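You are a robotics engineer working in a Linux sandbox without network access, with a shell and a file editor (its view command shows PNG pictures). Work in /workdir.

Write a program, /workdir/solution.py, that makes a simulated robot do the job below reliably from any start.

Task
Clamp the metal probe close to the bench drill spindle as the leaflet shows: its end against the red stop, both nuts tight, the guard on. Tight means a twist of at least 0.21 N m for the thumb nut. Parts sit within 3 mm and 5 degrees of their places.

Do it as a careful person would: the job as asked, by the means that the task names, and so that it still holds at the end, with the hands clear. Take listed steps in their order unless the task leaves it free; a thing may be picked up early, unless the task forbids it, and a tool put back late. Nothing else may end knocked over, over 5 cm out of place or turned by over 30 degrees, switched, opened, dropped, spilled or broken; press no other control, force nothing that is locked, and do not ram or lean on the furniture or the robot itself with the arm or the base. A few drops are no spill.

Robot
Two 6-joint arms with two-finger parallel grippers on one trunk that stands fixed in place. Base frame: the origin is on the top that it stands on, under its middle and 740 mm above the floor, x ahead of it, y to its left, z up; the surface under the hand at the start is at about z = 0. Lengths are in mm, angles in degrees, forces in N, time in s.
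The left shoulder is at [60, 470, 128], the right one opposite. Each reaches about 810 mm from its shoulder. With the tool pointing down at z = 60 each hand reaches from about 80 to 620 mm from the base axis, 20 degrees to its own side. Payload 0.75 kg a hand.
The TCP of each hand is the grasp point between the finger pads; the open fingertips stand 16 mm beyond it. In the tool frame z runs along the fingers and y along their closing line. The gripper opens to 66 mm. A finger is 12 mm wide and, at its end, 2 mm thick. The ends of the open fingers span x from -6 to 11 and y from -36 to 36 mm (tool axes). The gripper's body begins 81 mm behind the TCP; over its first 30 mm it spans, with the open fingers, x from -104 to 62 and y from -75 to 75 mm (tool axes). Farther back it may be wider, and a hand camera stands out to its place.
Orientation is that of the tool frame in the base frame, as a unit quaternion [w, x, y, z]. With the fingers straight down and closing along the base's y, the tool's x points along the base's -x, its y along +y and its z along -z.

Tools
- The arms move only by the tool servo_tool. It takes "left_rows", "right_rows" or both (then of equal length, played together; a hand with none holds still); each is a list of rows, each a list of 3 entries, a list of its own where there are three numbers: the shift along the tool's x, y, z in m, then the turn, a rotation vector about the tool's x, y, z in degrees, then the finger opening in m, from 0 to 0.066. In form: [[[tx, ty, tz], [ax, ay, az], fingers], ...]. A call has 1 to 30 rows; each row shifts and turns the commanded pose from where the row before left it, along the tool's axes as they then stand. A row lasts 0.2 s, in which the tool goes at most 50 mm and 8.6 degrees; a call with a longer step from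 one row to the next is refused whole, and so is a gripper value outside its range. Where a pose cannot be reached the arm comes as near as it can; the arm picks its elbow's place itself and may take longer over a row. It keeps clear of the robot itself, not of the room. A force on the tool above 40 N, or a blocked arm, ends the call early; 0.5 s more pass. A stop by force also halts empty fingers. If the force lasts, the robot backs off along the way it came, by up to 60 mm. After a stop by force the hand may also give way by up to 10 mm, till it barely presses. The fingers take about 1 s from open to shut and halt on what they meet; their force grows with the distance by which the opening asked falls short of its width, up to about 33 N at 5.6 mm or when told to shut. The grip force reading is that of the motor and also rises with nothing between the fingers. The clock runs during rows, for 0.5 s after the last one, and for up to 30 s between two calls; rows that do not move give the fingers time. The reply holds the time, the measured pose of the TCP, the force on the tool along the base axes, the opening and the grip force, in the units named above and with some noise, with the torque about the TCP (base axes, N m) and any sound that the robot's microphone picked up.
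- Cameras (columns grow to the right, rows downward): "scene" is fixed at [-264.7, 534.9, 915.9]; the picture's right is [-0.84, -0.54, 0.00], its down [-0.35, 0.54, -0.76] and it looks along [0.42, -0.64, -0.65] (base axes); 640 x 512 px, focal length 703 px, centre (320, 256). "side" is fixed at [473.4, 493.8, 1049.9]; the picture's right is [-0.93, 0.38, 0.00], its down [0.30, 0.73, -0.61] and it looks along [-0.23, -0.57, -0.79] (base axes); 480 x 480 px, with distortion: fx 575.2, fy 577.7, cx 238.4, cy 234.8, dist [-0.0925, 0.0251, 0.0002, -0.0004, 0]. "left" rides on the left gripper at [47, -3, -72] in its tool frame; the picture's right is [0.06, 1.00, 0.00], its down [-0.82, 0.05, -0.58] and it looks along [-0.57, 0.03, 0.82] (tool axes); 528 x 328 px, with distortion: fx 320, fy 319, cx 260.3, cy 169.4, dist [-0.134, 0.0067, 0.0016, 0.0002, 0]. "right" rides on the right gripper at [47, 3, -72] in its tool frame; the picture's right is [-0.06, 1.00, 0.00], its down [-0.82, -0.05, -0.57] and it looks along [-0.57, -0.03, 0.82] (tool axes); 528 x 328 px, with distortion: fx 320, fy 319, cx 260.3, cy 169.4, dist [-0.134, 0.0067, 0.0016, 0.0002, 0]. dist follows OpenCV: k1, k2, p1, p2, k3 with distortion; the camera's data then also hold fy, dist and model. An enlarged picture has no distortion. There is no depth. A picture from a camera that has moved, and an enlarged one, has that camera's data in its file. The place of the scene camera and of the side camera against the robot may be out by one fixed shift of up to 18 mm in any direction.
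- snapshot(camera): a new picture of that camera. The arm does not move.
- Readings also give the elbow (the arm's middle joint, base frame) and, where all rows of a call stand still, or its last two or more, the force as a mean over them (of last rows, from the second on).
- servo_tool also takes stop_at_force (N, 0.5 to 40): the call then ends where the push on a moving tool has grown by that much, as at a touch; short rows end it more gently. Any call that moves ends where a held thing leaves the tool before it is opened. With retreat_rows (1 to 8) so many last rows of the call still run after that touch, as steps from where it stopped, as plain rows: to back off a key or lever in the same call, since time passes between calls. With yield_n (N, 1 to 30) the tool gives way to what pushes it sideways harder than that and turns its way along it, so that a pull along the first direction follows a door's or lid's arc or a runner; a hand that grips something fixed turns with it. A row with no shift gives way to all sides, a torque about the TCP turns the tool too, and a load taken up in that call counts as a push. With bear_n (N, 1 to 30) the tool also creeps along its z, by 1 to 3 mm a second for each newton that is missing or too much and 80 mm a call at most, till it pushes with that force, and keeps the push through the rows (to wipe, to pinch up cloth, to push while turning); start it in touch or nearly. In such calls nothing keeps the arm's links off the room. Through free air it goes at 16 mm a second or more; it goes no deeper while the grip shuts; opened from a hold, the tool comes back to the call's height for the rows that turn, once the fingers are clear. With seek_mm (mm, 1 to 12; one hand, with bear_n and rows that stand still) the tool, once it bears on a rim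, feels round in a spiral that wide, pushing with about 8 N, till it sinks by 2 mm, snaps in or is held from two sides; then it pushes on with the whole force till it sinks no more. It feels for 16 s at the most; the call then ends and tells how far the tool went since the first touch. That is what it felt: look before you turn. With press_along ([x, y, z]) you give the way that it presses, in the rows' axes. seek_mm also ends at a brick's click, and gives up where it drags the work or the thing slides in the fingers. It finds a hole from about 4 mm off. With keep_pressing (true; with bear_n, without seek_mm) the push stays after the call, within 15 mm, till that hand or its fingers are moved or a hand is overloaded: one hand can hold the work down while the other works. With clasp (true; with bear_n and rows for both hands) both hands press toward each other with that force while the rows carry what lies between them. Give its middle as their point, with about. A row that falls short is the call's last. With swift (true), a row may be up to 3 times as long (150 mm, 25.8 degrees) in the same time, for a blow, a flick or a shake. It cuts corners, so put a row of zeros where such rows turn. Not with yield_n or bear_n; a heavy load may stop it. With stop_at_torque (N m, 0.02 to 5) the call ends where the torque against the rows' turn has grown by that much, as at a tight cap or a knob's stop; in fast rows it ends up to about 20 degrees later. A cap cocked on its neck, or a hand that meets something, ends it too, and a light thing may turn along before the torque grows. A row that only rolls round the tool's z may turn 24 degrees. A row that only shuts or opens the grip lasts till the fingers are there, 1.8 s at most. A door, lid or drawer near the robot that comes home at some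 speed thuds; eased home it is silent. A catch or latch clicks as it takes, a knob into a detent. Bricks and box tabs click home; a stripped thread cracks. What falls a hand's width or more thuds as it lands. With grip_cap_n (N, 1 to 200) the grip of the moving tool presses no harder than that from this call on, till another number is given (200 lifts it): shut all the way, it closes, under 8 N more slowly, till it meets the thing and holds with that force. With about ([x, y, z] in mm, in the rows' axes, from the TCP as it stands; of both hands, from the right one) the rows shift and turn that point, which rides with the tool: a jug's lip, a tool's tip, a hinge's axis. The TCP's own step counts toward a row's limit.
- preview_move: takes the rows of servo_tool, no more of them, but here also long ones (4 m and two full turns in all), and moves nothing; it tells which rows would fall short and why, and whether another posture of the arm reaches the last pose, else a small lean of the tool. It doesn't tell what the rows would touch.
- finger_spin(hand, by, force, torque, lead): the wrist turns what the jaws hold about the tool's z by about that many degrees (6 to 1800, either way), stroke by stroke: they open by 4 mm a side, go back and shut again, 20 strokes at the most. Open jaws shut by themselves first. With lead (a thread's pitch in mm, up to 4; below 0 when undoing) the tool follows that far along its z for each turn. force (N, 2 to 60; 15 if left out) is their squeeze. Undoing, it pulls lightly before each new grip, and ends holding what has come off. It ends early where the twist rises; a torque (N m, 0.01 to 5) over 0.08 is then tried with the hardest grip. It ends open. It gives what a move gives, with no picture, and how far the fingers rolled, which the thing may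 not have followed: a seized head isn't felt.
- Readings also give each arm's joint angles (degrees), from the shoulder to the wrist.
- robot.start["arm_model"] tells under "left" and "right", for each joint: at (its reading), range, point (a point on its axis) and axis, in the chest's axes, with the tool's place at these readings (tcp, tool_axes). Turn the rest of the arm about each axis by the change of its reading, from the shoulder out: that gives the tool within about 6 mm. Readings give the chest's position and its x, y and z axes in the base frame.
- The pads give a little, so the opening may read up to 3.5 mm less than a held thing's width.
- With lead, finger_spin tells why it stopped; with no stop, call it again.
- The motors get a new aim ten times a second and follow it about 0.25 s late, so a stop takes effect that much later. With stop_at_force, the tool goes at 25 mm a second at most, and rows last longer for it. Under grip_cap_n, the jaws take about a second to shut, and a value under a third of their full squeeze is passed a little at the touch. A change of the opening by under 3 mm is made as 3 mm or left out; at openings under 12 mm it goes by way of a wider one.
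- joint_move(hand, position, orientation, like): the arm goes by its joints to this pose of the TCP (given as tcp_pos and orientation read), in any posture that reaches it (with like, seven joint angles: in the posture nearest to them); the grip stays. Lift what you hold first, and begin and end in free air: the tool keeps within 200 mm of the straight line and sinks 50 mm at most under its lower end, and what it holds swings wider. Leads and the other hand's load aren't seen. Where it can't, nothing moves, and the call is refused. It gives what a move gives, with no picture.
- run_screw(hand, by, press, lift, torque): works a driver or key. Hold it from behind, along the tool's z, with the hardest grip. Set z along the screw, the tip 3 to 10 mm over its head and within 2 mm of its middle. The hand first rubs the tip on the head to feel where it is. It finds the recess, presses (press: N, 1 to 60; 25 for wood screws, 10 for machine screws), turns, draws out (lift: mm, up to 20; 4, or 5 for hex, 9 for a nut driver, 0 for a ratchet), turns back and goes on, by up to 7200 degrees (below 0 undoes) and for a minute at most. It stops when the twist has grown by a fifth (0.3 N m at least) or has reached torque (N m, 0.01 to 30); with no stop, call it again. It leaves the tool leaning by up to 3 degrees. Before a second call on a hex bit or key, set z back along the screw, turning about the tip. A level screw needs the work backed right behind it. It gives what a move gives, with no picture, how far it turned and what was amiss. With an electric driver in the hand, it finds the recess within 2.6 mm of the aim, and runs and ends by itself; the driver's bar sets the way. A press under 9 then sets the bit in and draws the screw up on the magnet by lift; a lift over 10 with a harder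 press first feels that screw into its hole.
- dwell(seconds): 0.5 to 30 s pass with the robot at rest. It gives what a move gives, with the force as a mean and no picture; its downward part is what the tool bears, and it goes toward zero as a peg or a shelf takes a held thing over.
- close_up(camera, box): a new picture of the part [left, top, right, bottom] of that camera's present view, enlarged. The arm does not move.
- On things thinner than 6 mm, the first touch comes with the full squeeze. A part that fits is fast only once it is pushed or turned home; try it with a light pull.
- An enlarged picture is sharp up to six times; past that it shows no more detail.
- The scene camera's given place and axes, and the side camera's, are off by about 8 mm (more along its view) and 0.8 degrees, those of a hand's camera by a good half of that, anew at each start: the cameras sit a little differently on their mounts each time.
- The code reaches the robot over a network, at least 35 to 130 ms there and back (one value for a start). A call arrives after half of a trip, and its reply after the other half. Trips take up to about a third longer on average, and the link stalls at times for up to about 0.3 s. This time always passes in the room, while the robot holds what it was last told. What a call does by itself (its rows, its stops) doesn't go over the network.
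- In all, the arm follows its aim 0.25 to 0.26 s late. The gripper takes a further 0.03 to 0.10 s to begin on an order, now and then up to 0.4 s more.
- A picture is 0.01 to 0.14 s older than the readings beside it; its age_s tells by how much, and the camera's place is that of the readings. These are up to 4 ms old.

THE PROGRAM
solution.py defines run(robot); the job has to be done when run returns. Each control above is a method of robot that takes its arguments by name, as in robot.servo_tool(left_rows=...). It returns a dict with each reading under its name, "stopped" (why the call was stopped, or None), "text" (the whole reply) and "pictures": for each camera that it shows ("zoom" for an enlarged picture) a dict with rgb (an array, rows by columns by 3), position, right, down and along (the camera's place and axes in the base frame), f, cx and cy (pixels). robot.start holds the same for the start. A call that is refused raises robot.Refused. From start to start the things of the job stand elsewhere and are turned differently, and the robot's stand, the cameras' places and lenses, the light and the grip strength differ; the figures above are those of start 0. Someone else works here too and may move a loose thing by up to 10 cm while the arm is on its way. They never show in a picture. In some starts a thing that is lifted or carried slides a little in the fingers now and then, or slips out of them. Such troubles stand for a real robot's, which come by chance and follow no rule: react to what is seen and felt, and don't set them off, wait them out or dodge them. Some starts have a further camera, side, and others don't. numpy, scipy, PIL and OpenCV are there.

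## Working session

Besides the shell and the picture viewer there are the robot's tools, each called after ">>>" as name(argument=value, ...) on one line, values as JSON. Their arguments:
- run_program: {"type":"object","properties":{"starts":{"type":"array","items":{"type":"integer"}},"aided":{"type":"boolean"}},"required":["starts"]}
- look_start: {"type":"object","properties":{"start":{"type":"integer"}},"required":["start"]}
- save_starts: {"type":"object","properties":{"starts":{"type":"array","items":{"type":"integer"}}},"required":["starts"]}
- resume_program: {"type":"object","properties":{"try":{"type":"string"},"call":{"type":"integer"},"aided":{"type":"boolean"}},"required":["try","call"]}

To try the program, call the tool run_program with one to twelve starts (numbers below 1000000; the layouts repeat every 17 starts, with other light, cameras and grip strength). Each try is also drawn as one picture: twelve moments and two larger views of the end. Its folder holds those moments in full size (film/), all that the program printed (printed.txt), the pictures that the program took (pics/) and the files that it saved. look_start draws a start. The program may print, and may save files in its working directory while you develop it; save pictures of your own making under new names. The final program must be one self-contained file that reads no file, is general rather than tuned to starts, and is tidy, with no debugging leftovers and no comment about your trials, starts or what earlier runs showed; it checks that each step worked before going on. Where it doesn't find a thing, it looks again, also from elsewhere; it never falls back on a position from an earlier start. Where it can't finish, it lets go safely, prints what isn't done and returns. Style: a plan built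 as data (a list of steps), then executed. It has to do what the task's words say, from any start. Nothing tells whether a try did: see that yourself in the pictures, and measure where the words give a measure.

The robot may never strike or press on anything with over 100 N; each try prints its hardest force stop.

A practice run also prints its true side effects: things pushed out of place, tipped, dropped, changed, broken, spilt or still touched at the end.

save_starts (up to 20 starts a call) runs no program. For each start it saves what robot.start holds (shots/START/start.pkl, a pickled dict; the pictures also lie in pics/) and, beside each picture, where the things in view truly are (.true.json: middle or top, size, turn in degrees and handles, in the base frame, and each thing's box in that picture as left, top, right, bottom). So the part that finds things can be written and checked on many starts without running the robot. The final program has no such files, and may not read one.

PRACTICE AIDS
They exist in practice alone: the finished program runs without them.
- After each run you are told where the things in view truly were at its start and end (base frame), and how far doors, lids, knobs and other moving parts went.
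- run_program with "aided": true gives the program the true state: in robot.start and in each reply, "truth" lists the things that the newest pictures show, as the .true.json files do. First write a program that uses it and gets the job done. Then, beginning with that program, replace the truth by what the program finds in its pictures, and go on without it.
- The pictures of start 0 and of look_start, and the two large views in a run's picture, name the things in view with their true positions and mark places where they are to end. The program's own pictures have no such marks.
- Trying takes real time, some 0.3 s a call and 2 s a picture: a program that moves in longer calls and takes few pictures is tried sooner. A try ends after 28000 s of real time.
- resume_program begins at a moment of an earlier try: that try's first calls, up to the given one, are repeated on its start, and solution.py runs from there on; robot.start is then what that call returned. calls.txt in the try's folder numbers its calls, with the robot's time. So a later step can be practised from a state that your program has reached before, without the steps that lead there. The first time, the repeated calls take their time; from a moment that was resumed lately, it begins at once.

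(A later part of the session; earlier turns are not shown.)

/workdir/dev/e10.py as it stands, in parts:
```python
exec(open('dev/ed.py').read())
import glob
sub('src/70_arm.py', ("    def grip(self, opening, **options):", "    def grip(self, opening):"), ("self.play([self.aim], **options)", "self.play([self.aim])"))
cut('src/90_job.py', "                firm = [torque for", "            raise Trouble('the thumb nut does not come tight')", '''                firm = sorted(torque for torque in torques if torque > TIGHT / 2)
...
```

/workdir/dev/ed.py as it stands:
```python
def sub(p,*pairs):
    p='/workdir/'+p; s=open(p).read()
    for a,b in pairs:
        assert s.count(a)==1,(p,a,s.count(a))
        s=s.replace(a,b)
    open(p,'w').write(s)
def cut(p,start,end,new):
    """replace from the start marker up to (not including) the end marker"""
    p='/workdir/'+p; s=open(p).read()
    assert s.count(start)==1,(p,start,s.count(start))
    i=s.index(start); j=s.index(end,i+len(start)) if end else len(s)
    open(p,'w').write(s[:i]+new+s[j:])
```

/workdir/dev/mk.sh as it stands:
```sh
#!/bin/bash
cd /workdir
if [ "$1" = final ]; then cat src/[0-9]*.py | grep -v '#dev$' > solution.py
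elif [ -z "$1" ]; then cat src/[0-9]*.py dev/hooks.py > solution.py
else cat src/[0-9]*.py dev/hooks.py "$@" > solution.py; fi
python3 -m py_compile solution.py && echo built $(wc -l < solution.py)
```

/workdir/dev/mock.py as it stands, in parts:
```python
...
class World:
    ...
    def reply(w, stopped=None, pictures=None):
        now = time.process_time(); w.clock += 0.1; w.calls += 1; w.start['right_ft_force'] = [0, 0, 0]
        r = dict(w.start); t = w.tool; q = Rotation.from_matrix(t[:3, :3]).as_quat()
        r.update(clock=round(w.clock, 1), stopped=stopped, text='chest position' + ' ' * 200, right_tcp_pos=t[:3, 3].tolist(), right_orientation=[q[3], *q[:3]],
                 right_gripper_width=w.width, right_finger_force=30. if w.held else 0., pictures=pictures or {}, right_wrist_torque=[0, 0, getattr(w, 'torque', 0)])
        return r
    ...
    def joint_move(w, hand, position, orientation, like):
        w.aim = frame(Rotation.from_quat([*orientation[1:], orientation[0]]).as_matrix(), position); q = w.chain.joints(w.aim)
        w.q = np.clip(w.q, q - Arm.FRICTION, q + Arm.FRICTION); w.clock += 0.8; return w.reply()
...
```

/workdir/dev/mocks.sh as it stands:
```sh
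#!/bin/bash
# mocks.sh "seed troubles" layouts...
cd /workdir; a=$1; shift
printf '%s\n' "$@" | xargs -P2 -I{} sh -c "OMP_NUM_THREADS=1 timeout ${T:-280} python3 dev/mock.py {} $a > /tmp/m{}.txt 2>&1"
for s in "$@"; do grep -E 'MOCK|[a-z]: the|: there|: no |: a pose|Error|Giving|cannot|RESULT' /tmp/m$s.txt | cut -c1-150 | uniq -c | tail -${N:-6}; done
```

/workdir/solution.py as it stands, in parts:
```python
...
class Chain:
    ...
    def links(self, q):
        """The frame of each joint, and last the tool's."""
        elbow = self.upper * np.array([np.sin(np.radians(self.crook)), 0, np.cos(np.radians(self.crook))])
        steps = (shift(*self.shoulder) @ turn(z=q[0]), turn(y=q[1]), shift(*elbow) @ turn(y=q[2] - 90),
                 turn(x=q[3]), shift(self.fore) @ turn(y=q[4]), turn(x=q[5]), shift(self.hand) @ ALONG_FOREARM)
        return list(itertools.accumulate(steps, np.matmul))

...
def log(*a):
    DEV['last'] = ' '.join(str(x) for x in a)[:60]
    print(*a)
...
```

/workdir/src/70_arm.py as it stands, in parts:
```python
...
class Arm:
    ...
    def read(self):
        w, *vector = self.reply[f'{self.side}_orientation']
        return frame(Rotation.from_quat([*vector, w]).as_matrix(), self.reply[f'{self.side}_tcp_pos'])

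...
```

View /workdir/pics/m.png

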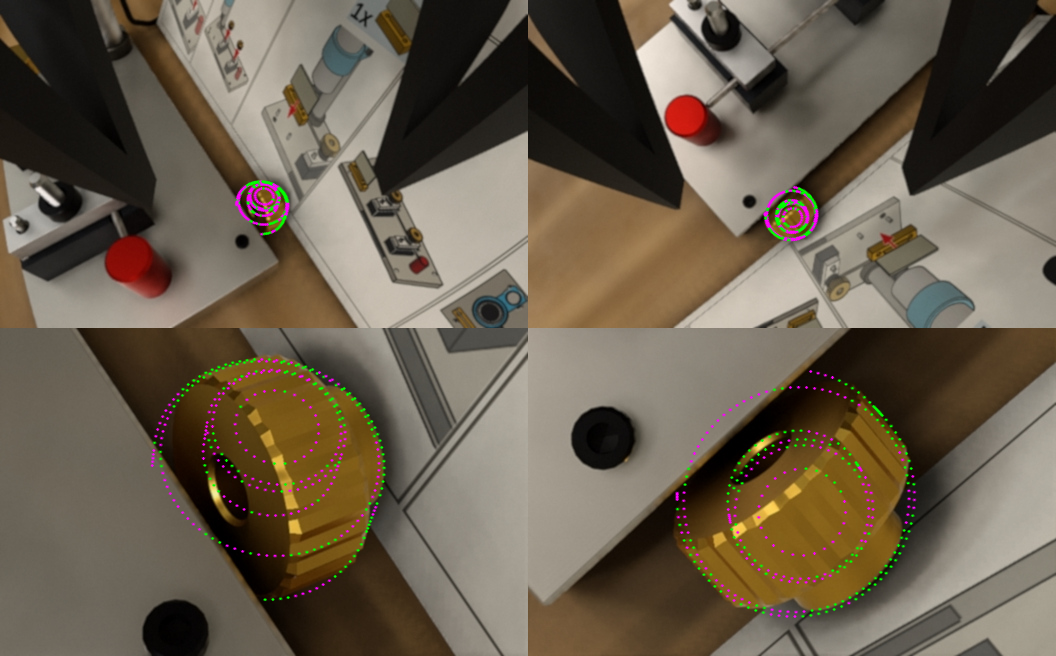

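```bash
cd /workdir; cp -r src dev/src_bak_029; dev/mk.sh final; python3 dev/unused.py; awk 'length>120' solution.py | wc -l; grep -n -E "#dev|log\(|dump\(|truth|open\(|pickle|DEV" solution.py; grep -n -E "#" solution.py | cut -c1-170; sed -n '/def learn_sag/,/def way_to/p' solution.py
```

```text
built 2462
never loaded: ['_']
undefined: set()
0
473:    pale = np.log(pixels[pixels[:, 2] >= np.percentile(pixels[:, 2], 90)] + 1)
520:        r, g, b = np.log(self.smooth + 4).transpose(2, 0, 1)
532:        r, _, b = np.log(self.rgb + 4).transpose(2, 0, 1)
539:        grey = np.log(self.smooth.mean(axis=2) + 20)
24:# --------------------------------------------------------------------------- geometry
25:# Lengths are in mm, angles in degrees, poses are 4 x 4 matrices.
121:# --------------------------------------------------------------------------- shapes
262:# --------------------------------------------------------------------------- the kit and the hand
263:# The plate's frame lies in the middle of its top, with y toward the drill and x toward the column.
264:# A part's frame lies on its underside, in the axis of the hole that finds its pin first.
269:THREAD_HEIGHT, PITCH = 52.0, 1.25  # above its thread a stud is plain
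277:TALLEST = 270.0  # nothing on the bench reaches higher
279:# Upright cylinders as (x, y, radius, foot, top).
330:    shape.bodies = [np.vstack([shape.bodies[0], [*-way, 4.5]]) for way in ring(8)]  # one can see through its bore
346:    shape.bodies.clear()  # the pane is clear
358:TIP = np.array([3.3, 0.0, 17.2])  # the middle of the fingertips, in the tool's frame
364:    corners((30, -12, -88), (62, 12, -64)),  # the hand camera
367:    corners((-42, -26, -225), (24, 26, -97))]  # the wrist
369:FOREARM = {2: [corners((-25, -48, -24), (70, 48, 24)), corners((70, -21, -16), (200, 21, 16))],  # by joint frame
420:        self.centre = (self.painted.min(axis=0) + self.painted.max(axis=0)) / 2  # of its coloured body
466:# --------------------------------------------------------------------------- seeing
640:# --------------------------------------------------------------------------- finding things
642:BENCH = np.array([(-20.0, -620.0), (560.0, 215.0)])  # the corners of the part of the bench that is searched
643:LYING = [4, 4, 1, 1, 1, 8]  # the doubt in the pose of a thing that lies on the bench, in the bench's axes
715:            continue  # too much else looks like a part that leans
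888:# --------------------------------------------------------------------------- arm kinematics
890:DOWN = turn(y=180)  # fingers down, closing along y, the camera looking along x
898:    # The links that the joints carry: the joint, the mass in kg, and where it lies in the joint's frame.
1023:# --------------------------------------------------------------------------- keeping clear
1032:REACHES = np.array([7.0, 7.0, 6.0, 2.5, 3.5, 1.8])  # about how many mm the hand goes for a degree of each joint
1085:    ARM_DOUBT = 3.0  # the forearm's place is known less well than the hand's
1172:# --------------------------------------------------------------------------- the arm
1182:    FRICTION = np.array([0.14, 0.36, 0.38, 0.17, 0.16, 0.13])  # by how much each moving joint trails its aim
1183:    GAZE = unit((-0.43, 0.0, 0.9))  # the way from the camera to the middle of its free view
1198:    # ----- readings
1233:    # ----- moving
1365:    # ----- looking
1406:# --------------------------------------------------------------------------- getting to know the bench
1415:# Kept out of: the far end of the bench is another job's.
1422:    CLUTTER = 130.0  # the height to keep above while the parts are not yet known
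1423:    SURE = 3.0  # the merit of a part that was seen from close by
1431:        self.lost = set()  # the kinds of which a part has gone astray, and may lie anyhow
1432:        self.dismissed = []  # a kind and a place for each time that a closer look showed no such part there
1470:    # ----- calibration
1549:    # ----- parts
1691:# --------------------------------------------------------------------------- choosing grasps
1693:STANDOFF = 55.0  # from where the hand looks at a part before it takes it
1694:HOVER = 25.0  # how high over its pin a part arrives
1767:        self.shunned = []  # poses of the tool at which taking a part has failed
1768:        self.least = 0.0  # the least ease with which a part is taken up
1864:# --------------------------------------------------------------------------- turning nuts
1866:TIGHT = 0.21  # N m
1961:# --------------------------------------------------------------------------- handling parts
1968:    PATIENCE = 900.0  # s after which a step is not tried again
1969:    AT_STOP = 1.8  # the gap between the probe's end and the stop that the camera cannot tell from none
1987:    # ----- measuring
2113:    # ----- taking up and putting down
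2159:        if part.kind is PROBE and arm.width < 0.4:  # the thin rod may lie lower than it seems to
2170:        arm.in_hand = shift(y=-carry(in_hand, grasp.pinch.point)[1]) @ in_hand  # midway between the fingers
2241:    # ----- fitting
2367:    # ----- going on after trouble
2391:            except Exception as trouble:  # whatever spoils one try, the next starts from new pictures
2408:# --------------------------------------------------------------------------- the job
2415:    goal: np.ndarray  # the part's pose on the plate
2416:    entries: tuple  # the heights over its place at which the part meets its pins
2417:    lean: float = 35.0  # the lean of the hand that shows the part best
    def learn_sag(self, share):
        """In free air, take a share of what the joints fall short by as their sag.

        A stop moves the command unseen; then the joints tell where the command stands instead.
        """
        if self.halted:
            self.goal, self.halted = self.readings, False
            self.aim = self.aims([self.goal])[0]
        self.sag = np.clip(self.sag + np.clip(share * (self.goal - self.readings), -1, 1), -3, 3)
        self.adrift |= np.abs(self.sag).max() > 1.6

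    def command_afresh(self):
        """Once the command is no longer known exactly, and there is room, set it to where the tool stands."""
        self.learn_sag(0)
        if self.adrift and np.all(self.space().gaps(self.pose) > (4, 22, 8)):
            sag = np.clip(self.sag, -0.6, 0.6)
            aim = self.chain.links(self.readings + sag + self.drag * self.FRICTION)[-1]
            *vector, w = Rotation.from_matrix(aim[:3, :3]).as_quat().tolist()
            with contextlib.suppress(self.robot.Refused):
                goal, like = self.readings, list(self.reply[f'{self.side}_joint angles'])
                self.reply = self.robot.joint_move(
                    hand=self.side, position=aim[:3, 3].tolist(), orientation=[w, *vector], like=like)
                self.aim, self.goal, self.sag, self.adrift = aim, goal, sag, False

    def way_to(self, target):
```

```bash
cd /workdir; python3 - <<'EOF'
exec(open('dev/ed.py').read())
cut('src/70_arm.py', "            sag = np.clip(self.sag, -0.6, 0.6)\n", "    def way_to", '''            goal, sag = self.readings, np.clip(self.sag, -0.6, 0.6)
            aim = self.chain.links(goal + sag + self.drag * self.FRICTION)[-1]
            *vector, w = Rotation.from_matrix(aim[:3, :3]).as_quat().tolist()
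            with contextlib.suppress(self.robot.Refused):
                self.reply = self.robot.joint_move(hand=self.side, position=aim[:3, 3].tolist(),
                                                   orientation=[w, *vector],
                                                   like=list(self.reply[f'{self.side}_joint angles']))
                log('  afresh', self.sag, self.readings - goal, self.reply['stopped'])  #dev
                self.aim, self.goal, self.sag, self.adrift = aim, goal, sag, bool(self.reply['stopped'])

''')
EOF
dev/mk.sh; N=3 T=270 dev/mocks.sh "3 sm" 12 13; dev/mk.sh final; awk 'length>120' solution.py | wc -l; rm -rf dev/src_bak_030; cp -r src dev/src_bak_030; cp solution.py dev/solution_030.py
```

```text
built 2579
      9 Lay the probe in: there is no way to hold the probe
      1 Giving up: there is no way to hold the probe
      1 RESULT ['12', '3', 'sm'] +++----------- clock 284 calls 217 pics 112 cpu 57 worst gap 3.5
      1 MOCK: move thumb nut [ 401.  -402.     9.5] [ 394.44 -378.39    9.5 ]
      1 MOCK: move thumb nut [ 394.44 -378.39    9.5 ] [ 439.54 -381.52    9.5 ]
      1 MOCK: move thumb nut [ 418.37 -446.33    9.5 ] [ 368.71 -379.69    9.5 ]
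built 2462
0
```

```bash
cd /workdir; grep -E 'MOCK|[a-z]: the|: there|: no |=====|RESULT' /tmp/m12.txt | cut -c1-150 | uniq -c | tail -16; echo; grep -E 'MOCK|[a-z]: the|: there|: no |=====|RESULT' /tmp/m13.txt | cut -c1-150 | uniq -c | tail -16; tail -3 /tmp/m13.txt | cut -c1-200
```

```text
      1 MOCK: move thumb nut [ 336.  -476.     9.5] [ 313.65 -438.33    9.5 ]
      1 ===== state 0 call 38 clock 53.3 real 5 cpu 5
      1 ===== Fit the cradle by the drill
      1 ===== state 1 call 65 clock 87.5 real 9 cpu 9
      1 ===== Fit the cradle by the end stop
      1 ===== state 2 call 91 clock 117.1 real 11 cpu 11
      1 ===== Fit the end stop
      1 ===== state 3 call 117 clock 152.1 real 20 cpu 19
      1 ===== Lay the probe in
      1 MOCK: drop probe [ 396.8  -258.92   99.95]
      1 MOCK: lands [ 397. -259.    2.] [-0.  1.  0.]
      1 Lay the probe in: the probe slipped out of the fingers
      9 Lay the probe in: there is no way to hold the probe
      1 Giving up: there is no way to hold the probe
      1 ===== state 99 call 215 clock 278.9 real 58 cpu 57
      1 RESULT ['12', '3', 'sm'] +++----------- clock 284 calls 217 pics 112 cpu 57 worst gap 3.5

      1 ===== Lay the probe in
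      1 ===== state 4 call 173 clock 252.0 real 55 cpu 55
      1 ===== Fit the strap by the drill
      1 ===== state 5 call 252 clock 307.1 real 62 cpu 62
      1 ===== Fit the strap by the end stop
      1 ===== state 6 call 281 clock 336.0 real 65 cpu 65
      1 ===== Fit the collar by the drill
      1 MOCK: drop collar [ 313.99 -194.01   93.16]
      1 MOCK: lands [ 314. -194.   21.] [-0. -0.  1.]
      1 Fit the collar by the drill: the collar slipped out of the fingers
      1 MOCK: move thumb nut [ 373.65 -459.33    9.5 ] [ 418.37 -446.33    9.5 ]
      1 MOCK: move thumb nut [ 401.  -402.     9.5] [ 394.44 -378.39    9.5 ]
      1 ===== state 7 call 511 clock 818.8 real 146 cpu 146
      1 ===== Fit the collar by the end stop
      1 MOCK: move thumb nut [ 394.44 -378.39    9.5 ] [ 439.54 -381.52    9.5 ]
      1 MOCK: move thumb nut [ 418.37 -446.33    9.5 ] [ 368.71 -379.69    9.5 ]
  plate [-0. -0.  0.  0.  0. -0.] 0.8 500
  found []
  plate [-0. -0.  0.  0.  0. -0.]
```

>>> run_program(starts=[470,471,472,473,474,475,476,477,478,479,480,481])

```text
start 470: the program ran to its end; ended at 1260 s after 805 calls; force stops 0; side effects: none; picture: runs/030_start470/film.png
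truly, at the start (base frame, mm): probe cradle middle [263.0, 63.0, 12.0], turned -49.0 degrees; strap clamp middle [200.0, -363.0, 5.0], turned -82.0 degrees; clamp collar middle [221.0, -274.0, 5.0], turned 81.0 degrees; probe cradle middle [141.0, -38.0, 12.0], turned -113.0 degrees; strap clamp middle [189.0, -445.0, 5.0], turned -94.0 degrees; clamp collar middle [370.0, -395.0, 5.0], turned 70.0 degrees; end stop middle [257.0, -15.0, 18.0], turned 96.0 degrees; spark guard middle [354.0, -5.0, 29.0], turned -75.0 degrees; short metal probe middle [145.0, -230.0, 26.0], turned -100.0 degrees; thumb nut middle [424.0, -351.0, 10.0], turned 87.0 degrees; thumb nut middle [411.0, -484.0, 10.0], turned 112.0 degrees; cylinder barrel middle [430.0, 485.0, 35.0], turned -90.0 degrees; rear head middle [237.0, 479.0, 12.0], turned -85.0 degrees; return spring middle [245.0, 560.0, 20.0], turned -90.0 degrees; knurled bolt middle [401.0, 257.0, 67.0], turned 90.0 degrees; piston middle [420.0, 565.0, 56.0], turned -90.0 degrees
truly, at the end (base frame, mm): probe cradle middle [310.0, -195.0, 28.0], turned -90.0 degrees; strap clamp middle [309.0, -195.0, 46.0], turned -90.0 degrees; clamp collar middle [311.0, -280.0, 56.0], turned -115.0 degrees; probe cradle middle [310.0, -281.0, 28.0], turned -90.0 degrees; strap clamp middle [309.0, -280.0, 46.0], turned -90.0 degrees; clamp collar middle [311.0, -194.0, 56.0], turned -8.0 degrees; end stop middle [330.0, -323.0, 34.0], turned 6.0 degrees; spark guard middle [286.0, -117.0, 45.0], turned -90.0 degrees; short metal probe middle [330.0, -222.0, 39.0], turned 90.0 degrees; thumb nut middle [311.0, -195.0, 70.0], turned 98.0 degrees; thumb nut middle [311.0, -281.0, 70.0], turned 107.0 degrees; cylinder barrel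 middle [430.0, 485.0, 35.0], turned -90.0 degrees; rear head middle [237.0, 479.0, 12.0], turned -85.0 degrees; return spring middle [245.0, 560.0, 20.0], turned -90.0 degrees; knurled bolt middle [401.0, 257.0, 67.0], turned 90.0 degrees; piston middle [420.0, 565.0, 56.0], turned -90.0 degrees
Fit the strap by the end stop: the strap has slid too far in the fingers
Tighten the thumb nut by the drill: tight at 0.36 N m
Tighten the thumb nut by the end stop: tight at 0.44 N m
The probe is clamped and the guard is on.

start 471: the program ran to its end; ended at 1335 s after 823 calls; force stops 0; side effects: none; picture: runs/030_start471/film.png
truly, at the start (base frame, mm): probe cradle middle [234.0, 64.0, 12.0], turned -63.0 degrees; strap clamp middle [226.0, -388.0, 5.0], turned -88.0 degrees; clamp collar middle [289.0, -397.0, 5.0], turned 77.0 degrees; probe cradle middle [170.0, -96.0, 12.0], turned -89.0 degrees; strap clamp middle [239.0, -499.0, 5.0], turned -107.0 degrees; clamp collar middle [276.0, -436.0, 5.0], turned 72.0 degrees; end stop middle [240.0, -50.0, 18.0], turned 115.0 degrees; spark guard middle [352.0, 9.0, 29.0], turned -49.0 degrees; short metal probe middle [169.0, -271.0, 26.0], turned -122.0 degrees; thumb nut middle [347.0, -403.0, 10.0], turned 69.0 degrees; thumb nut middle [336.0, -476.0, 10.0], turned 109.0 degrees; leaflet middle [509.0, -295.0, 133.0], turned -93.0 degrees; cylinder barrel middle [430.0, 485.0, 35.0], turned -90.0 degrees; rear head middle [237.0, 479.0, 12.0], turned -85.0 degrees; return spring middle [245.0, 560.0, 20.0], turned -90.0 degrees; knurled bolt middle [401.0, 257.0, 67.0], turned 90.0 degrees
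truly, at the end (base frame, mm): probe cradle middle [310.0, -281.0, 28.0], turned -90.0 degrees; strap clamp middle [309.0, -281.0, 46.0], turned -90.0 degrees; clamp collar middle [311.0, -194.0, 56.0], turned 135.0 degrees; probe cradle middle [310.0, -195.0, 28.0], turned -90.0 degrees; strap clamp middle [308.0, -195.0, 46.0], turned -90.0 degrees; clamp collar middle [311.0, -281.0, 56.0], turned 72.0 degrees; end stop middle [330.0, -323.0, 34.0], turned 28.0 degrees; spark guard middle [286.0, -117.0, 45.0], turned 90.0 degrees; short metal probe middle [330.0, -222.0, 39.0], turned 90.0 degrees; thumb nut middle [311.0, -281.0, 70.0], turned -102.0 degrees; thumb nut middle [311.0, -195.0, 70.0], turned 89.0 degrees; leaflet middle [509.0, -295.0, 133.0], turned -93.0 degrees; cylinder barrel middle [430.0, 485.0, 35.0], turned -90.0 degrees; rear head middle [237.0, 479.0, 12.0], turned -85.0 degrees; return spring middle [245.0, 560.0, 20.0], turned -90.0 degrees; knurled bolt middle [401.0, 257.0, 67.0], turned 90.0 degrees
Put on the thumb nut by the end stop: the thumb nut slipped out of the fingers
Tighten the thumb nut by the drill: tight at 0.33 N m
Tighten the thumb nut by the end stop: tight at 0.34 N m
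The probe is clamped and the guard is on.

start 472: the program ran to its end; ended at 1307 s after 777 calls; force stops 0; side effects: none; picture: runs/030_start472/film.png
truly, at the start (base frame, mm): probe cradle middle [232.0, 31.0, 12.0], turned -90.0 degrees; strap clamp middle [195.0, -386.0, 5.0], turned -87.0 degrees; clamp collar middle [345.0, -434.0, 5.0], turned 65.0 degrees; probe cradle middle [192.0, -33.0, 12.0], turned -67.0 degrees; strap clamp middle [224.0, -499.0, 5.0], turned -104.0 degrees; clamp collar middle [318.0, -497.0, 5.0], turned 88.0 degrees; end stop middle [407.0, -16.0, 18.0], turned 57.0 degrees; spark guard middle [337.0, 28.0, 29.0], turned -59.0 degrees; short metal probe middle [148.0, -228.0, 26.0], turned -108.0 degrees; thumb nut middle [401.0, -402.0, 10.0], turned 117.0 degrees; thumb nut middle [396.0, -497.0, 10.0], turned 68.0 degrees; cylinder barrel middle [430.0, 485.0, 35.0], turned -90.0 degrees; rear head middle [237.0, 479.0, 12.0], turned -85.0 degrees; return spring middle [245.0, 560.0, 20.0], turned -90.0 degrees; knurled bolt middle [401.0, 257.0, 67.0], turned 90.0 degrees; piston middle [420.0, 565.0, 56.0], turned -90.0 degrees
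truly, at the end (base frame, mm): probe cradle middle [310.0, -281.0, 28.0], turned -90.0 degrees; strap clamp middle [309.0, -281.0, 46.0], turned -90.0 degrees; clamp collar middle [312.0, -281.0, 56.0], turned 123.0 degrees; probe cradle middle [310.0, -195.0, 28.0], turned -90.0 degrees; strap clamp middle [308.0, -195.0, 46.0], turned -90.0 degrees; clamp collar middle [311.0, -194.0, 56.0], turned -45.0 degrees; end stop middle [330.0, -323.0, 34.0], turned -151.0 degrees; spark guard middle [286.0, -117.0, 45.0], turned -90.0 degrees; short metal probe middle [330.0, -222.0, 39.0], turned 90.0 degrees; thumb nut middle [311.0, -281.0, 70.0], turned -79.0 degrees; thumb nut middle [311.0, -195.0, 70.0], turned 41.0 degrees; cylinder barrel middle [430.0, 485.0, 35.0], turned -90.0 degrees; rear head middle [237.0, 479.0, 12.0], turned -85.0 degrees; return spring middle [245.0, 560.0, 20.0], turned -90.0 degrees; knurled bolt middle [401.0, 257.0, 67.0], turned 90.0 degrees; piston middle [420.0, 565.0, 56.0], turned -90.0 degrees
Fit the cradle by the end stop: the cradle does not go onto its pin
Tighten the thumb nut by the drill: tight at 0.38 N m
Tighten the thumb nut by the end stop: tight at 0.43 N m
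The probe is clamped and the guard is on.

start 473: the program ran to its end; ended at 1191 s after 780 calls; force stops 0; side effects: none; picture: runs/030_start473/film.png
truly, at the start (base frame, mm): probe cradle middle [128.0, -33.0, 12.0], turned -91.0 degrees; strap clamp middle [105.0, -338.0, 5.0], turned -93.0 degrees; clamp collar middle [230.0, -346.0, 5.0], turned 74.0 degrees; probe cradle middle [97.0, -138.0, 12.0], turned -88.0 degrees; strap clamp middle [210.0, -401.0, 5.0], turned -88.0 degrees; clamp collar middle [210.0, -474.0, 5.0], turned 77.0 degrees; end stop middle [275.0, -11.0, 18.0], turned 120.0 degrees; spark guard middle [361.0, 17.0, 29.0], turned -75.0 degrees; short metal probe middle [192.0, -241.0, 26.0], turned -81.0 degrees; thumb nut middle [388.0, -384.0, 10.0], turned 91.0 degrees; thumb nut middle [353.0, -448.0, 10.0], turned 82.0 degrees; cylinder barrel middle [430.0, 485.0, 35.0], turned -90.0 degrees; rear head middle [237.0, 479.0, 12.0], turned -85.0 degrees; return spring middle [245.0, 560.0, 20.0], turned -90.0 degrees; knurled bolt middle [401.0, 257.0, 67.0], turned 90.0 degrees; piston middle [420.0, 565.0, 56.0], turned -90.0 degrees
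truly, at the end (base frame, mm): probe cradle middle [310.0, -281.0, 28.0], turned -90.0 degrees; strap clamp middle [308.0, -280.0, 46.0], turned -90.0 degrees; clamp collar middle [312.0, -195.0, 56.0], turned -31.0 degrees; probe cradle middle [310.0, -195.0, 28.0], turned -90.0 degrees; strap clamp middle [309.0, -195.0, 46.0], turned -90.0 degrees; clamp collar middle [311.0, -281.0, 56.0], turned 47.0 degrees; end stop middle [330.0, -323.0, 34.0], turned 0.0 degrees; spark guard middle [286.0, -117.0, 45.0], turned -90.0 degrees; short metal probe middle [330.0, -221.0, 39.0], turned 90.0 degrees; thumb nut middle [311.0, -281.0, 70.0], turned -87.0 degrees; thumb nut middle [311.0, -195.0, 70.0], turned 55.0 degrees; cylinder barrel middle [430.0, 485.0, 35.0], turned -90.0 degrees; rear head middle [237.0, 479.0, 12.0], turned -85.0 degrees; return spring middle [245.0, 560.0, 20.0], turned -90.0 degrees; knurled bolt middle [401.0, 257.0, 67.0], turned 90.0 degrees; piston middle [420.0, 565.0, 56.0], turned -90.0 degrees
Tighten the thumb nut by the drill: tight at 0.32 N m
Tighten the thumb nut by the end stop: tight at 0.46 N m
The probe is clamped and the guard is on.

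start 474: the program ran to its end; ended at 1263 s after 830 calls; force stops 0; side effects: none; picture: runs/030_start474/film.png
truly, at the start (base frame, mm): probe cradle middle [219.0, 51.0, 12.0], turned -85.0 degrees; strap clamp middle [110.0, -329.0, 5.0], turned -88.0 degrees; clamp collar middle [189.0, -355.0, 5.0], turned 60.0 degrees; probe cradle middle [201.0, -68.0, 12.0], turned -118.0 degrees; strap clamp middle [213.0, -415.0, 5.0], turned -49.0 degrees; clamp collar middle [288.0, -452.0, 5.0], turned 122.0 degrees; end stop middle [244.0, -4.0, 18.0], turned 97.0 degrees; spark guard middle [332.0, 15.0, 29.0], turned -82.0 degrees; short metal probe middle [146.0, -201.0, 26.0], turned -62.0 degrees; thumb nut middle [344.0, -400.0, 10.0], turned 93.0 degrees; thumb nut middle [325.0, -498.0, 10.0], turned 78.0 degrees; cylinder barrel middle [430.0, 485.0, 35.0], turned -90.0 degrees; rear head middle [237.0, 479.0, 12.0], turned -85.0 degrees; knurled bolt middle [401.0, 257.0, 67.0], turned 90.0 degrees; piston middle [420.0, 565.0, 56.0], turned -90.0 degrees; knurled bolt middle [401.0, 212.0, 67.0], turned 90.0 degrees
truly, at the end (base frame, mm): probe cradle middle [310.0, -195.0, 28.0], turned -90.0 degrees; strap clamp middle [309.0, -280.0, 46.0], turned -90.0 degrees; clamp collar middle [311.0, -194.0, 56.0], turned -61.0 degrees; probe cradle middle [310.0, -281.0, 28.0], turned -90.0 degrees; strap clamp middle [309.0, -195.0, 46.0], turned -90.0 degrees; clamp collar middle [311.0, -281.0, 56.0], turned 167.0 degrees; end stop middle [330.0, -323.0, 34.0], turned -69.0 degrees; spark guard middle [286.0, -117.0, 45.0], turned -90.0 degrees; short metal probe middle [330.0, -222.0, 39.0], turned 90.0 degrees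; thumb nut middle [311.0, -281.0, 70.0], turned -137.0 degrees; thumb nut middle [311.0, -195.0, 70.0], turned 45.0 degrees; cylinder barrel middle [430.0, 485.0, 35.0], turned -90.0 degrees; rear head middle [237.0, 479.0, 12.0], turned -85.0 degrees; knurled bolt middle [401.0, 257.0, 67.0], turned 90.0 degrees; piston middle [420.0, 565.0, 56.0], turned -90.0 degrees; knurled bolt middle [401.0, 212.0, 67.0], turned 90.0 degrees
Tighten the thumb nut by the drill: tight at 0.36 N m
Tighten the thumb nut by the end stop: tight at 0.35 N m
The probe is clamped and the guard is on.

start 475: the program ran to its end; ended at 1587 s after 1012 calls; force stops 0; side effects: none; picture: runs/030_start475/film.png
truly, at the start (base frame, mm): probe cradle middle [173.0, 12.0, 12.0], turned -88.0 degrees; strap clamp middle [183.0, -400.0, 5.0], turned -100.0 degrees; clamp collar middle [251.0, -405.0, 5.0], turned 91.0 degrees; probe cradle middle [108.0, -121.0, 12.0], turned -102.0 degrees; strap clamp middle [203.0, -477.0, 5.0], turned -85.0 degrees; clamp collar middle [311.0, -382.0, 5.0], turned 93.0 degrees; end stop middle [222.0, -88.0, 18.0], turned 73.0 degrees; spark guard middle [326.0, -8.0, 29.0], turned -60.0 degrees; short metal probe middle [193.0, -263.0, 26.0], turned -113.0 degrees; thumb nut middle [354.0, -408.0, 10.0], turned 83.0 degrees; thumb nut middle [373.0, -465.0, 10.0], turned 118.0 degrees; cylinder barrel middle [430.0, 485.0, 35.0], turned -90.0 degrees; rear head middle [237.0, 479.0, 12.0], turned -85.0 degrees; return spring middle [245.0, 560.0, 20.0], turned -90.0 degrees; knurled bolt middle [401.0, 257.0, 67.0], turned 90.0 degrees; piston middle [420.0, 565.0, 56.0], turned -90.0 degrees
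truly, at the end (base frame, mm): probe cradle middle [310.0, -195.0, 28.0], turned -90.0 degrees; strap clamp middle [309.0, -280.0, 46.0], turned -90.0 degrees; clamp collar middle [311.0, -194.0, 56.0], turned -89.0 degrees; probe cradle middle [310.0, -281.0, 28.0], turned -90.0 degrees; strap clamp middle [309.0, -195.0, 46.0], turned -90.0 degrees; clamp collar middle [311.0, -280.0, 56.0], turned 63.0 degrees; end stop middle [330.0, -323.0, 34.0], turned 0.0 degrees; spark guard middle [286.0, -117.0, 45.0], turned -90.0 degrees; short metal probe middle [330.0, -221.0, 39.0], turned 90.0 degrees; thumb nut middle [311.0, -195.0, 70.0], turned -33.0 degrees; thumb nut middle [311.0, -281.0, 70.0], turned -26.0 degrees; cylinder barrel middle [430.0, 485.0, 35.0], turned -90.0 degrees; rear head middle [237.0, 479.0, 12.0], turned -85.0 degrees; return spring middle [245.0, 560.0, 20.0], turned -90.0 degrees; knurled bolt middle [401.0, 257.0, 67.0], turned 90.0 degrees; piston middle [420.0, 565.0, 56.0], turned -90.0 degrees
Fit the cradle by the drill: the cradle is not where it was
Put on the thumb nut by the drill: the thumb nut slipped out of the fingers
Put on the thumb nut by the end stop: the thumb nut slipped out of the fingers
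Tighten the thumb nut by the drill: tight at 0.30 N m
Tighten the thumb nut by the end stop: tight at 0.32 N m
The probe is clamped and the guard is on.

start 476: the program ran to its end; ended at 1394 s after 855 calls; force stops 0; side effects: none; picture: runs/030_start476/film.png
truly, at the start (base frame, mm): probe cradle middle [244.0, 88.0, 12.0], turned -85.0 degrees; strap clamp middle [144.0, -351.0, 5.0], turned -117.0 degrees; clamp collar middle [228.0, -373.0, 5.0], turned 74.0 degrees; probe cradle middle [206.0, -47.0, 12.0], turned -58.0 degrees; strap clamp middle [225.0, -424.0, 5.0], turned -101.0 degrees; clamp collar middle [235.0, -482.0, 5.0], turned 109.0 degrees; end stop middle [287.0, -2.0, 18.0], turned 83.0 degrees; spark guard middle [438.0, 17.0, 29.0], turned -50.0 degrees; short metal probe middle [193.0, -215.0, 26.0], turned -83.0 degrees; thumb nut middle [373.0, -401.0, 10.0], turned 70.0 degrees; thumb nut middle [412.0, -483.0, 10.0], turned 56.0 degrees; cylinder barrel middle [430.0, 485.0, 35.0], turned -90.0 degrees; rear head middle [237.0, 479.0, 12.0], turned -85.0 degrees; return spring middle [245.0, 560.0, 20.0], turned -90.0 degrees; knurled bolt middle [401.0, 257.0, 67.0], turned 90.0 degrees; piston middle [420.0, 565.0, 56.0], turned -90.0 degrees
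truly, at the end (base frame, mm): probe cradle middle [310.0, -281.0, 28.0], turned -90.0 degrees; strap clamp middle [309.0, -281.0, 46.0], turned -89.0 degrees; clamp collar middle [311.0, -280.0, 56.0], turned -47.0 degrees; probe cradle middle [310.0, -195.0, 28.0], turned -90.0 degrees; strap clamp middle [309.0, -195.0, 46.0], turned -90.0 degrees; clamp collar middle [311.0, -195.0, 56.0], turned 17.0 degrees; end stop middle [330.0, -323.0, 34.0], turned -89.0 degrees; spark guard middle [286.0, -117.0, 45.0], turned -90.0 degrees; short metal probe middle [330.0, -222.0, 39.0], turned 90.0 degrees; thumb nut middle [311.0, -195.0, 70.0], turned 38.0 degrees; thumb nut middle [311.0, -281.0, 70.0], turned 39.0 degrees; cylinder barrel middle [430.0, 485.0, 35.0], turned -90.0 degrees; rear head middle [237.0, 479.0, 12.0], turned -85.0 degrees; return spring middle [245.0, 560.0, 20.0], turned -90.0 degrees; knurled bolt middle [401.0, 257.0, 67.0], turned 90.0 degrees; piston middle [420.0, 565.0, 56.0], turned -90.0 degrees
Fit the strap by the drill: the strap slipped out of the fingers
Fit the strap by the drill: the strap is not where it was
Tighten the thumb nut by the drill: tight at 0.38 N m
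Tighten the thumb nut by the end stop: tight at 0.34 N m
The probe is clamped and the guard is on.

start 477: the program ran to its end; ended at 1313 s after 875 calls; force stops 0; side effects: none; picture: runs/030_start477/film.png
truly, at the start (base frame, mm): probe cradle middle [269.0, 36.0, 12.0], turned -94.0 degrees; strap clamp middle [156.0, -315.0, 5.0], turned -95.0 degrees; clamp collar middle [285.0, -383.0, 5.0], turned 84.0 degrees; probe cradle middle [232.0, -56.0, 12.0], turned -75.0 degrees; strap clamp middle [215.0, -398.0, 5.0], turned -66.0 degrees; clamp collar middle [365.0, -481.0, 5.0], turned 105.0 degrees; end stop middle [307.0, -28.0, 18.0], turned 114.0 degrees; spark guard middle [391.0, 5.0, 29.0], turned -96.0 degrees; short metal probe middle [198.0, -195.0, 26.0], turned -85.0 degrees; thumb nut middle [361.0, -409.0, 10.0], turned 81.0 degrees; thumb nut middle [286.0, -503.0, 10.0], turned 66.0 degrees; cylinder barrel middle [430.0, 485.0, 35.0], turned -90.0 degrees; rear head middle [237.0, 479.0, 12.0], turned -85.0 degrees; knurled bolt middle [401.0, 257.0, 67.0], turned 90.0 degrees; piston middle [420.0, 565.0, 56.0], turned -90.0 degrees; leaflet middle [523.0, -312.0, 133.0], turned -95.0 degrees
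truly, at the end (base frame, mm): probe cradle middle [310.0, -281.0, 28.0], turned -90.0 degrees; strap clamp middle [309.0, -281.0, 46.0], turned -89.0 degrees; clamp collar middle [311.0, -280.0, 56.0], turned 39.0 degrees; probe cradle middle [310.0, -195.0, 28.0], turned -90.0 degrees; strap clamp middle [308.0, -195.0, 46.0], turned -89.0 degrees; clamp collar middle [311.0, -195.0, 56.0], turned -161.0 degrees; end stop middle [330.0, -323.0, 34.0], turned -12.0 degrees; spark guard middle [286.0, -117.0, 45.0], turned -91.0 degrees; short metal probe middle [330.0, -221.0, 39.0], turned 90.0 degrees; thumb nut middle [311.0, -281.0, 70.0], turned -97.0 degrees; thumb nut middle [311.0, -195.0, 70.0], turned 14.0 degrees; cylinder barrel middle [430.0, 485.0, 35.0], turned -90.0 degrees; rear head middle [237.0, 479.0, 12.0], turned -85.0 degrees; knurled bolt middle [401.0, 257.0, 67.0], turned 90.0 degrees; piston middle [420.0, 565.0, 56.0], turned -90.0 degrees; leaflet middle [523.0, -312.0, 133.0], turned -95.0 degrees
Tighten the thumb nut by the drill: tight at 0.31 N m
Tighten the thumb nut by the end stop: tight at 0.39 N m
The probe is clamped and the guard is on.

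start 478: the program ran to its end; ended at 1149 s after 771 calls; force stops 0; side effects: none; picture: runs/030_start478/film.png
truly, at the start (base frame, mm): probe cradle middle [280.0, 83.0, 12.0], turned -122.0 degrees; strap clamp middle [128.0, -333.0, 5.0], turned -65.0 degrees; clamp collar middle [292.0, -389.0, 5.0], turned 78.0 degrees; probe cradle middle [112.0, -170.0, 12.0], turned -109.0 degrees; strap clamp middle [231.0, -380.0, 5.0], turned -113.0 degrees; clamp collar middle [205.0, -459.0, 5.0], turned 69.0 degrees; end stop middle [413.0, -29.0, 18.0], turned 73.0 degrees; spark guard middle [305.0, -7.0, 29.0], turned -125.0 degrees; short metal probe middle [206.0, -243.0, 26.0], turned -84.0 degrees; thumb nut middle [352.0, -404.0, 10.0], turned 100.0 degrees; thumb nut middle [352.0, -488.0, 10.0], turned 72.0 degrees; cylinder barrel middle [430.0, 485.0, 35.0], turned -90.0 degrees; rear head middle [237.0, 479.0, 12.0], turned -85.0 degrees; return spring middle [245.0, 560.0, 20.0], turned -90.0 degrees; knurled bolt middle [401.0, 257.0, 67.0], turned 90.0 degrees; piston middle [420.0, 565.0, 56.0], turned -90.0 degrees
truly, at the end (base frame, mm): probe cradle middle [310.0, -281.0, 28.0], turned -90.0 degrees; strap clamp middle [309.0, -280.0, 46.0], turned -90.0 degrees; clamp collar middle [311.0, -194.0, 56.0], turned -115.0 degrees; probe cradle middle [310.0, -195.0, 28.0], turned -90.0 degrees; strap clamp middle [309.0, -194.0, 46.0], turned -90.0 degrees; clamp collar middle [312.0, -281.0, 56.0], turned 56.0 degrees; end stop middle [330.0, -323.0, 34.0], turned -123.0 degrees; spark guard middle [286.0, -117.0, 45.0], turned -90.0 degrees; short metal probe middle [330.0, -221.0, 39.0], turned 90.0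 degrees; thumb nut middle [311.0, -281.0, 70.0], turned 49.0 degrees; thumb nut middle [311.0, -195.0, 70.0], turned -94.0 degrees; cylinder barrel middle [430.0, 485.0, 35.0], turned -90.0 degrees; rear head middle [237.0, 479.0, 12.0], turned -85.0 degrees; return spring middle [245.0, 560.0, 20.0], turned -90.0 degrees; knurled bolt middle [401.0, 257.0, 67.0], turned 90.0 degrees; piston middle [420.0, 565.0, 56.0], turned -90.0 degrees
Tighten the thumb nut by the drill: tight at 0.40 N m
Tighten the thumb nut by the end stop: tight at 0.42 N m
The probe is clamped and the guard is on.

start 479: the program ran to its end; ended at 1150 s after 683 calls; force stops 0; side effects: none; picture: runs/030_start479/film.png
truly, at the start (base frame, mm): probe cradle middle [256.0, 76.0, 12.0], turned -74.0 degrees; strap clamp middle [173.0, -366.0, 5.0], turned -63.0 degrees; clamp collar middle [179.0, -288.0, 5.0], turned 52.0 degrees; probe cradle middle [162.0, -23.0, 12.0], turned -81.0 degrees; strap clamp middle [285.0, -494.0, 5.0], turned -72.0 degrees; clamp collar middle [298.0, -398.0, 5.0], turned 109.0 degrees; end stop middle [280.0, -33.0, 18.0], turned 119.0 degrees; spark guard middle [411.0, 4.0, 29.0], turned -102.0 degrees; short metal probe middle [196.0, -185.0, 26.0], turned -77.0 degrees; thumb nut middle [414.0, -388.0, 10.0], turned 66.0 degrees; thumb nut middle [355.0, -463.0, 10.0], turned 103.0 degrees; cylinder barrel middle [430.0, 485.0, 35.0], turned -90.0 degrees; rear head middle [237.0, 479.0, 12.0], turned -85.0 degrees; return spring middle [245.0, 560.0, 20.0], turned -90.0 degrees; leaflet middle [555.0, -302.0, 133.0], turned -89.0 degrees; knurled bolt middle [401.0, 257.0, 67.0], turned 90.0 degrees
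truly, at the end (base frame, mm): probe cradle middle [310.0, -195.0, 28.0], turned -90.0 degrees; strap clamp middle [309.0, -280.0, 46.0], turned -90.0 degrees; clamp collar middle [311.0, -195.0, 56.0], turned -72.0 degrees; probe cradle middle [310.0, -281.0, 28.0], turned -90.0 degrees; strap clamp middle [309.0, -194.0, 46.0], turned -90.0 degrees; clamp collar middle [312.0, -280.0, 56.0], turned 152.0 degrees; end stop middle [330.0, -323.0, 34.0], turned 29.0 degrees; spark guard middle [286.0, -117.0, 45.0], turned -90.0 degrees; short metal probe middle [330.0, -221.0, 39.0], turned 90.0 degrees; thumb nut middle [311.0, -281.0, 70.0], turned -107.0 degrees; thumb nut middle [311.0, -195.0, 70.0], turned 62.0 degrees; cylinder barrel middle [430.0, 485.0, 35.0], turned -90.0 degrees; rear head middle [237.0, 479.0, 12.0], turned -85.0 degrees; return spring middle [245.0, 560.0, 20.0], turned -90.0 degrees; leaflet middle [555.0, -302.0, 133.0], turned -89.0 degrees; knurled bolt middle [401.0, 257.0, 67.0], turned 90.0 degrees
Tighten the thumb nut by the drill: tight at 0.32 N m
Tighten the thumb nut by the end stop: tight at 0.47 N m
The probe is clamped and the guard is on.

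start 480: the program ran to its end; ended at 1303 s after 758 calls; force stops 0; side effects: none; picture: runs/030_start480/film.png
truly, at the start (base frame, mm): probe cradle middle [111.0, -9.0, 12.0], turned -68.0 degrees; strap clamp middle [224.0, -387.0, 5.0], turned -105.0 degrees; clamp collar middle [203.0, -338.0, 5.0], turned 90.0 degrees; probe cradle middle [104.0, -144.0, 12.0], turned -61.0 degrees; strap clamp middle [117.0, -338.0, 5.0], turned -59.0 degrees; clamp collar middle [298.0, -452.0, 5.0], turned 57.0 degrees; end stop middle [270.0, -12.0, 18.0], turned 59.0 degrees; spark guard middle [445.0, -9.0, 29.0], turned -79.0 degrees; short metal probe middle [206.0, -239.0, 26.0], turned -91.0 degrees; thumb nut middle [430.0, -385.0, 10.0], turned 83.0 degrees; thumb nut middle [377.0, -431.0, 10.0], turned 89.0 degrees; cylinder barrel middle [430.0, 485.0, 35.0], turned -90.0 degrees; rear head middle [237.0, 479.0, 12.0], turned -85.0 degrees; return spring middle [245.0, 560.0, 20.0], turned -90.0 degrees; knurled bolt middle [401.0, 257.0, 67.0], turned 90.0 degrees; piston middle [420.0, 565.0, 56.0], turned -90.0 degrees
truly, at the end (base frame, mm): probe cradle middle [310.0, -281.0, 28.0], turned -90.0 degrees; strap clamp middle [308.0, -195.0, 46.0], turned -90.0 degrees; clamp collar middle [311.0, -281.0, 56.0], turned 164.0 degrees; probe cradle middle [310.0, -195.0, 28.0], turned -90.0 degrees; strap clamp middle [309.0, -281.0, 46.0], turned -90.0 degrees; clamp collar middle [311.0, -194.0, 56.0], turned 145.0 degrees; end stop middle [330.0, -323.0, 34.0], turned -93.0 degrees; spark guard middle [286.0, -117.0, 45.0], turned 90.0 degrees; short metal probe middle [330.0, -222.0, 39.0], turned 90.0 degrees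; thumb nut middle [311.0, -195.0, 70.0], turned 92.0 degrees; thumb nut middle [311.0, -281.0, 70.0], turned -125.0 degrees; cylinder barrel middle [430.0, 485.0, 35.0], turned -90.0 degrees; rear head middle [237.0, 479.0, 12.0], turned -85.0 degrees; return spring middle [245.0, 560.0, 20.0], turned -90.0 degrees; knurled bolt middle [401.0, 257.0, 67.0], turned 90.0 degrees; piston middle [420.0, 565.0, 56.0], turned -90.0 degrees
Tighten the thumb nut by the drill: tight at 0.38 N m
Tighten the thumb nut by the end stop: tight at 0.44 N m
The probe is clamped and the guard is on.

start 481: the program ran to its end; ended at 1214 s after 871 calls; force stops 0; side effects: none; picture: runs/030_start481/film.png
truly, at the start (base frame, mm): probe cradle middle [198.0, 51.0, 12.0], turned -126.0 degrees; strap clamp middle [145.0, -371.0, 5.0], turned -83.0 degrees; clamp collar middle [254.0, -393.0, 5.0], turned 60.0 degrees; probe cradle middle [190.0, -71.0, 12.0], turned -107.0 degrees; strap clamp middle [193.0, -445.0, 5.0], turned -114.0 degrees; clamp collar middle [262.0, -491.0, 5.0], turned 69.0 degrees; end stop middle [294.0, -26.0, 18.0], turned 62.0 degrees; spark guard middle [415.0, 8.0, 29.0], turned -84.0 degrees; short metal probe middle [188.0, -204.0, 26.0], turned -85.0 degrees; thumb nut middle [407.0, -406.0, 10.0], turned 112.0 degrees; thumb nut middle [343.0, -440.0, 10.0], turned 114.0 degrees; cylinder barrel middle [430.0, 485.0, 35.0], turned -90.0 degrees; rear head middle [237.0, 479.0, 12.0], turned -85.0 degrees; return spring middle [245.0, 560.0, 20.0], turned -90.0 degrees; knurled bolt middle [401.0, 257.0, 67.0], turned 90.0 degrees; piston middle [420.0, 565.0, 56.0], turned -90.0 degrees
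truly, at the end (base frame, mm): probe cradle middle [310.0, -195.0, 28.0], turned -90.0 degrees; strap clamp middle [308.0, -281.0, 46.0], turned -89.0 degrees; clamp collar middle [311.0, -281.0, 56.0], turned 90.0 degrees; probe cradle middle [310.0, -281.0, 28.0], turned -90.0 degrees; strap clamp middle [309.0, -195.0, 46.0], turned -90.0 degrees; clamp collar middle [311.0, -195.0, 56.0], turned 23.0 degrees; end stop middle [330.0, -323.0, 34.0], turned -72.0 degrees; spark guard middle [286.0, -117.0, 45.0], turned -90.0 degrees; short metal probe middle [330.0, -222.0, 39.0], turned 90.0 degrees; thumb nut middle [311.0, -281.0, 70.0], turned 84.0 degrees; thumb nut middle [311.0, -195.0, 70.0], turned 94.0 degrees; cylinder barrel middle [430.0, 485.0, 35.0], turned -90.0 degrees; rear head middle [237.0, 479.0, 12.0], turned -85.0 degrees; return spring middle [245.0, 560.0, 20.0], turned -90.0 degrees; knurled bolt middle [401.0, 257.0, 67.0], turned 90.0 degrees; piston middle [420.0, 565.0, 56.0], turned -90.0 degrees
Tighten the thumb nut by the drill: tight at 0.35 N m
Tighten the thumb nut by the end stop: tight at 0.43 N m
The probe is clamped and the guard is on.
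```

View /workdir/runs/030_start475/film.png

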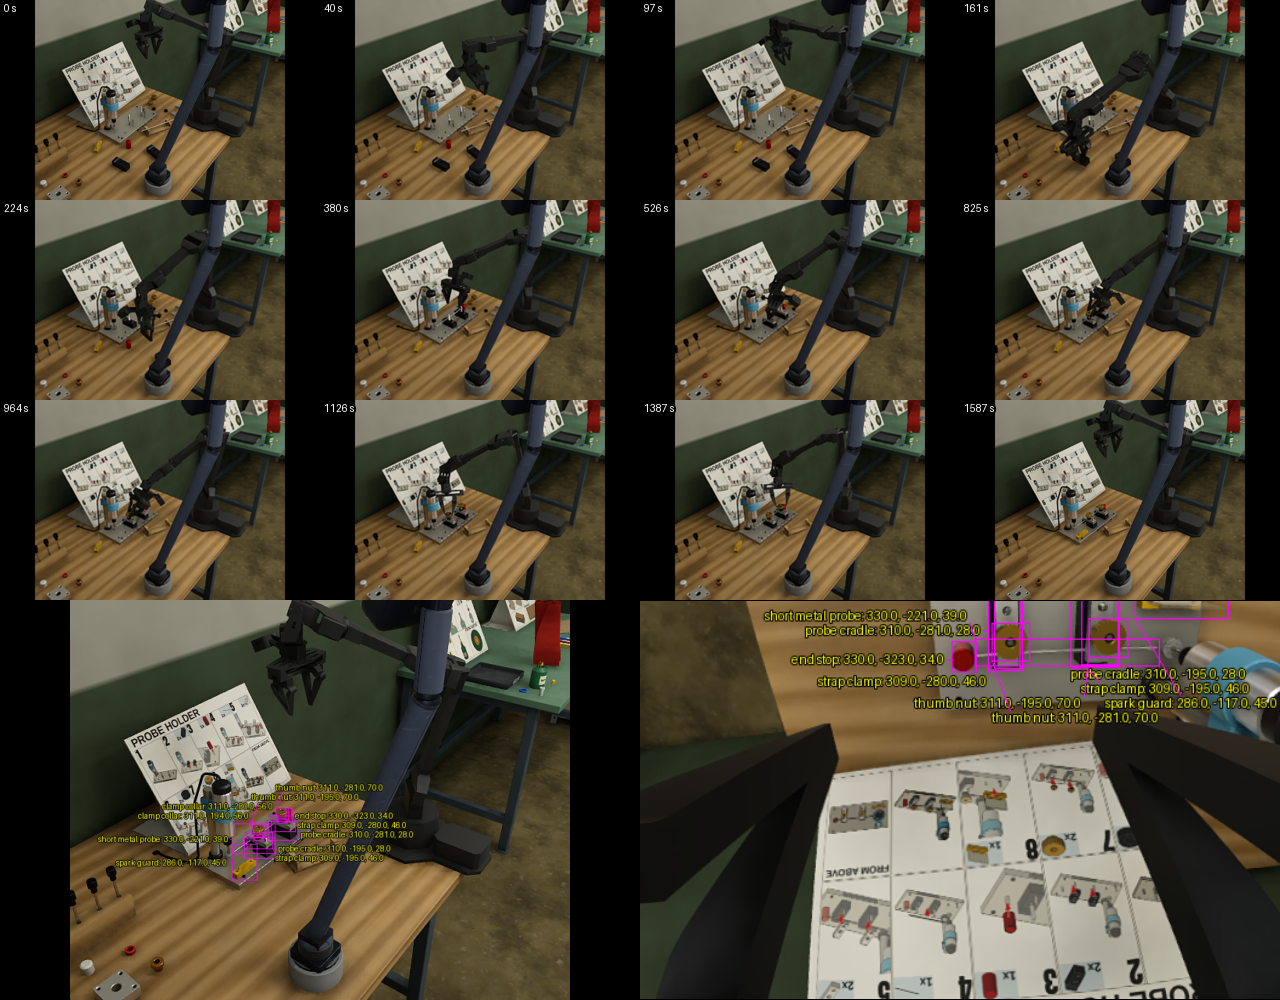

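```bash
cd /workdir; ls runs/030_start475 runs/030_start475/film; ls runs/030_start475/pics | tail -3; cmp solution.py dev/solution_030.py && echo same; grep -h -c joint_move runs/030_*/calls.txt | tr '\n' ' '
```

```text
runs/030_start475:
calls.txt
film
film.png
pics
printed.txt
solution.py

runs/030_start475/film:
00_0s.png
01_40s.png
02_97s.png
03_161s.png
04_224s.png
05_380s.png
06_526s.png
07_825s.png
08_964s.png
09_1126s.png
10_1387s.png
11_1587s.png
987_right.png
988_zoom.json
988_zoom.png
same
1 1 1 1 1 3 3 1 1 0 1 0 
```

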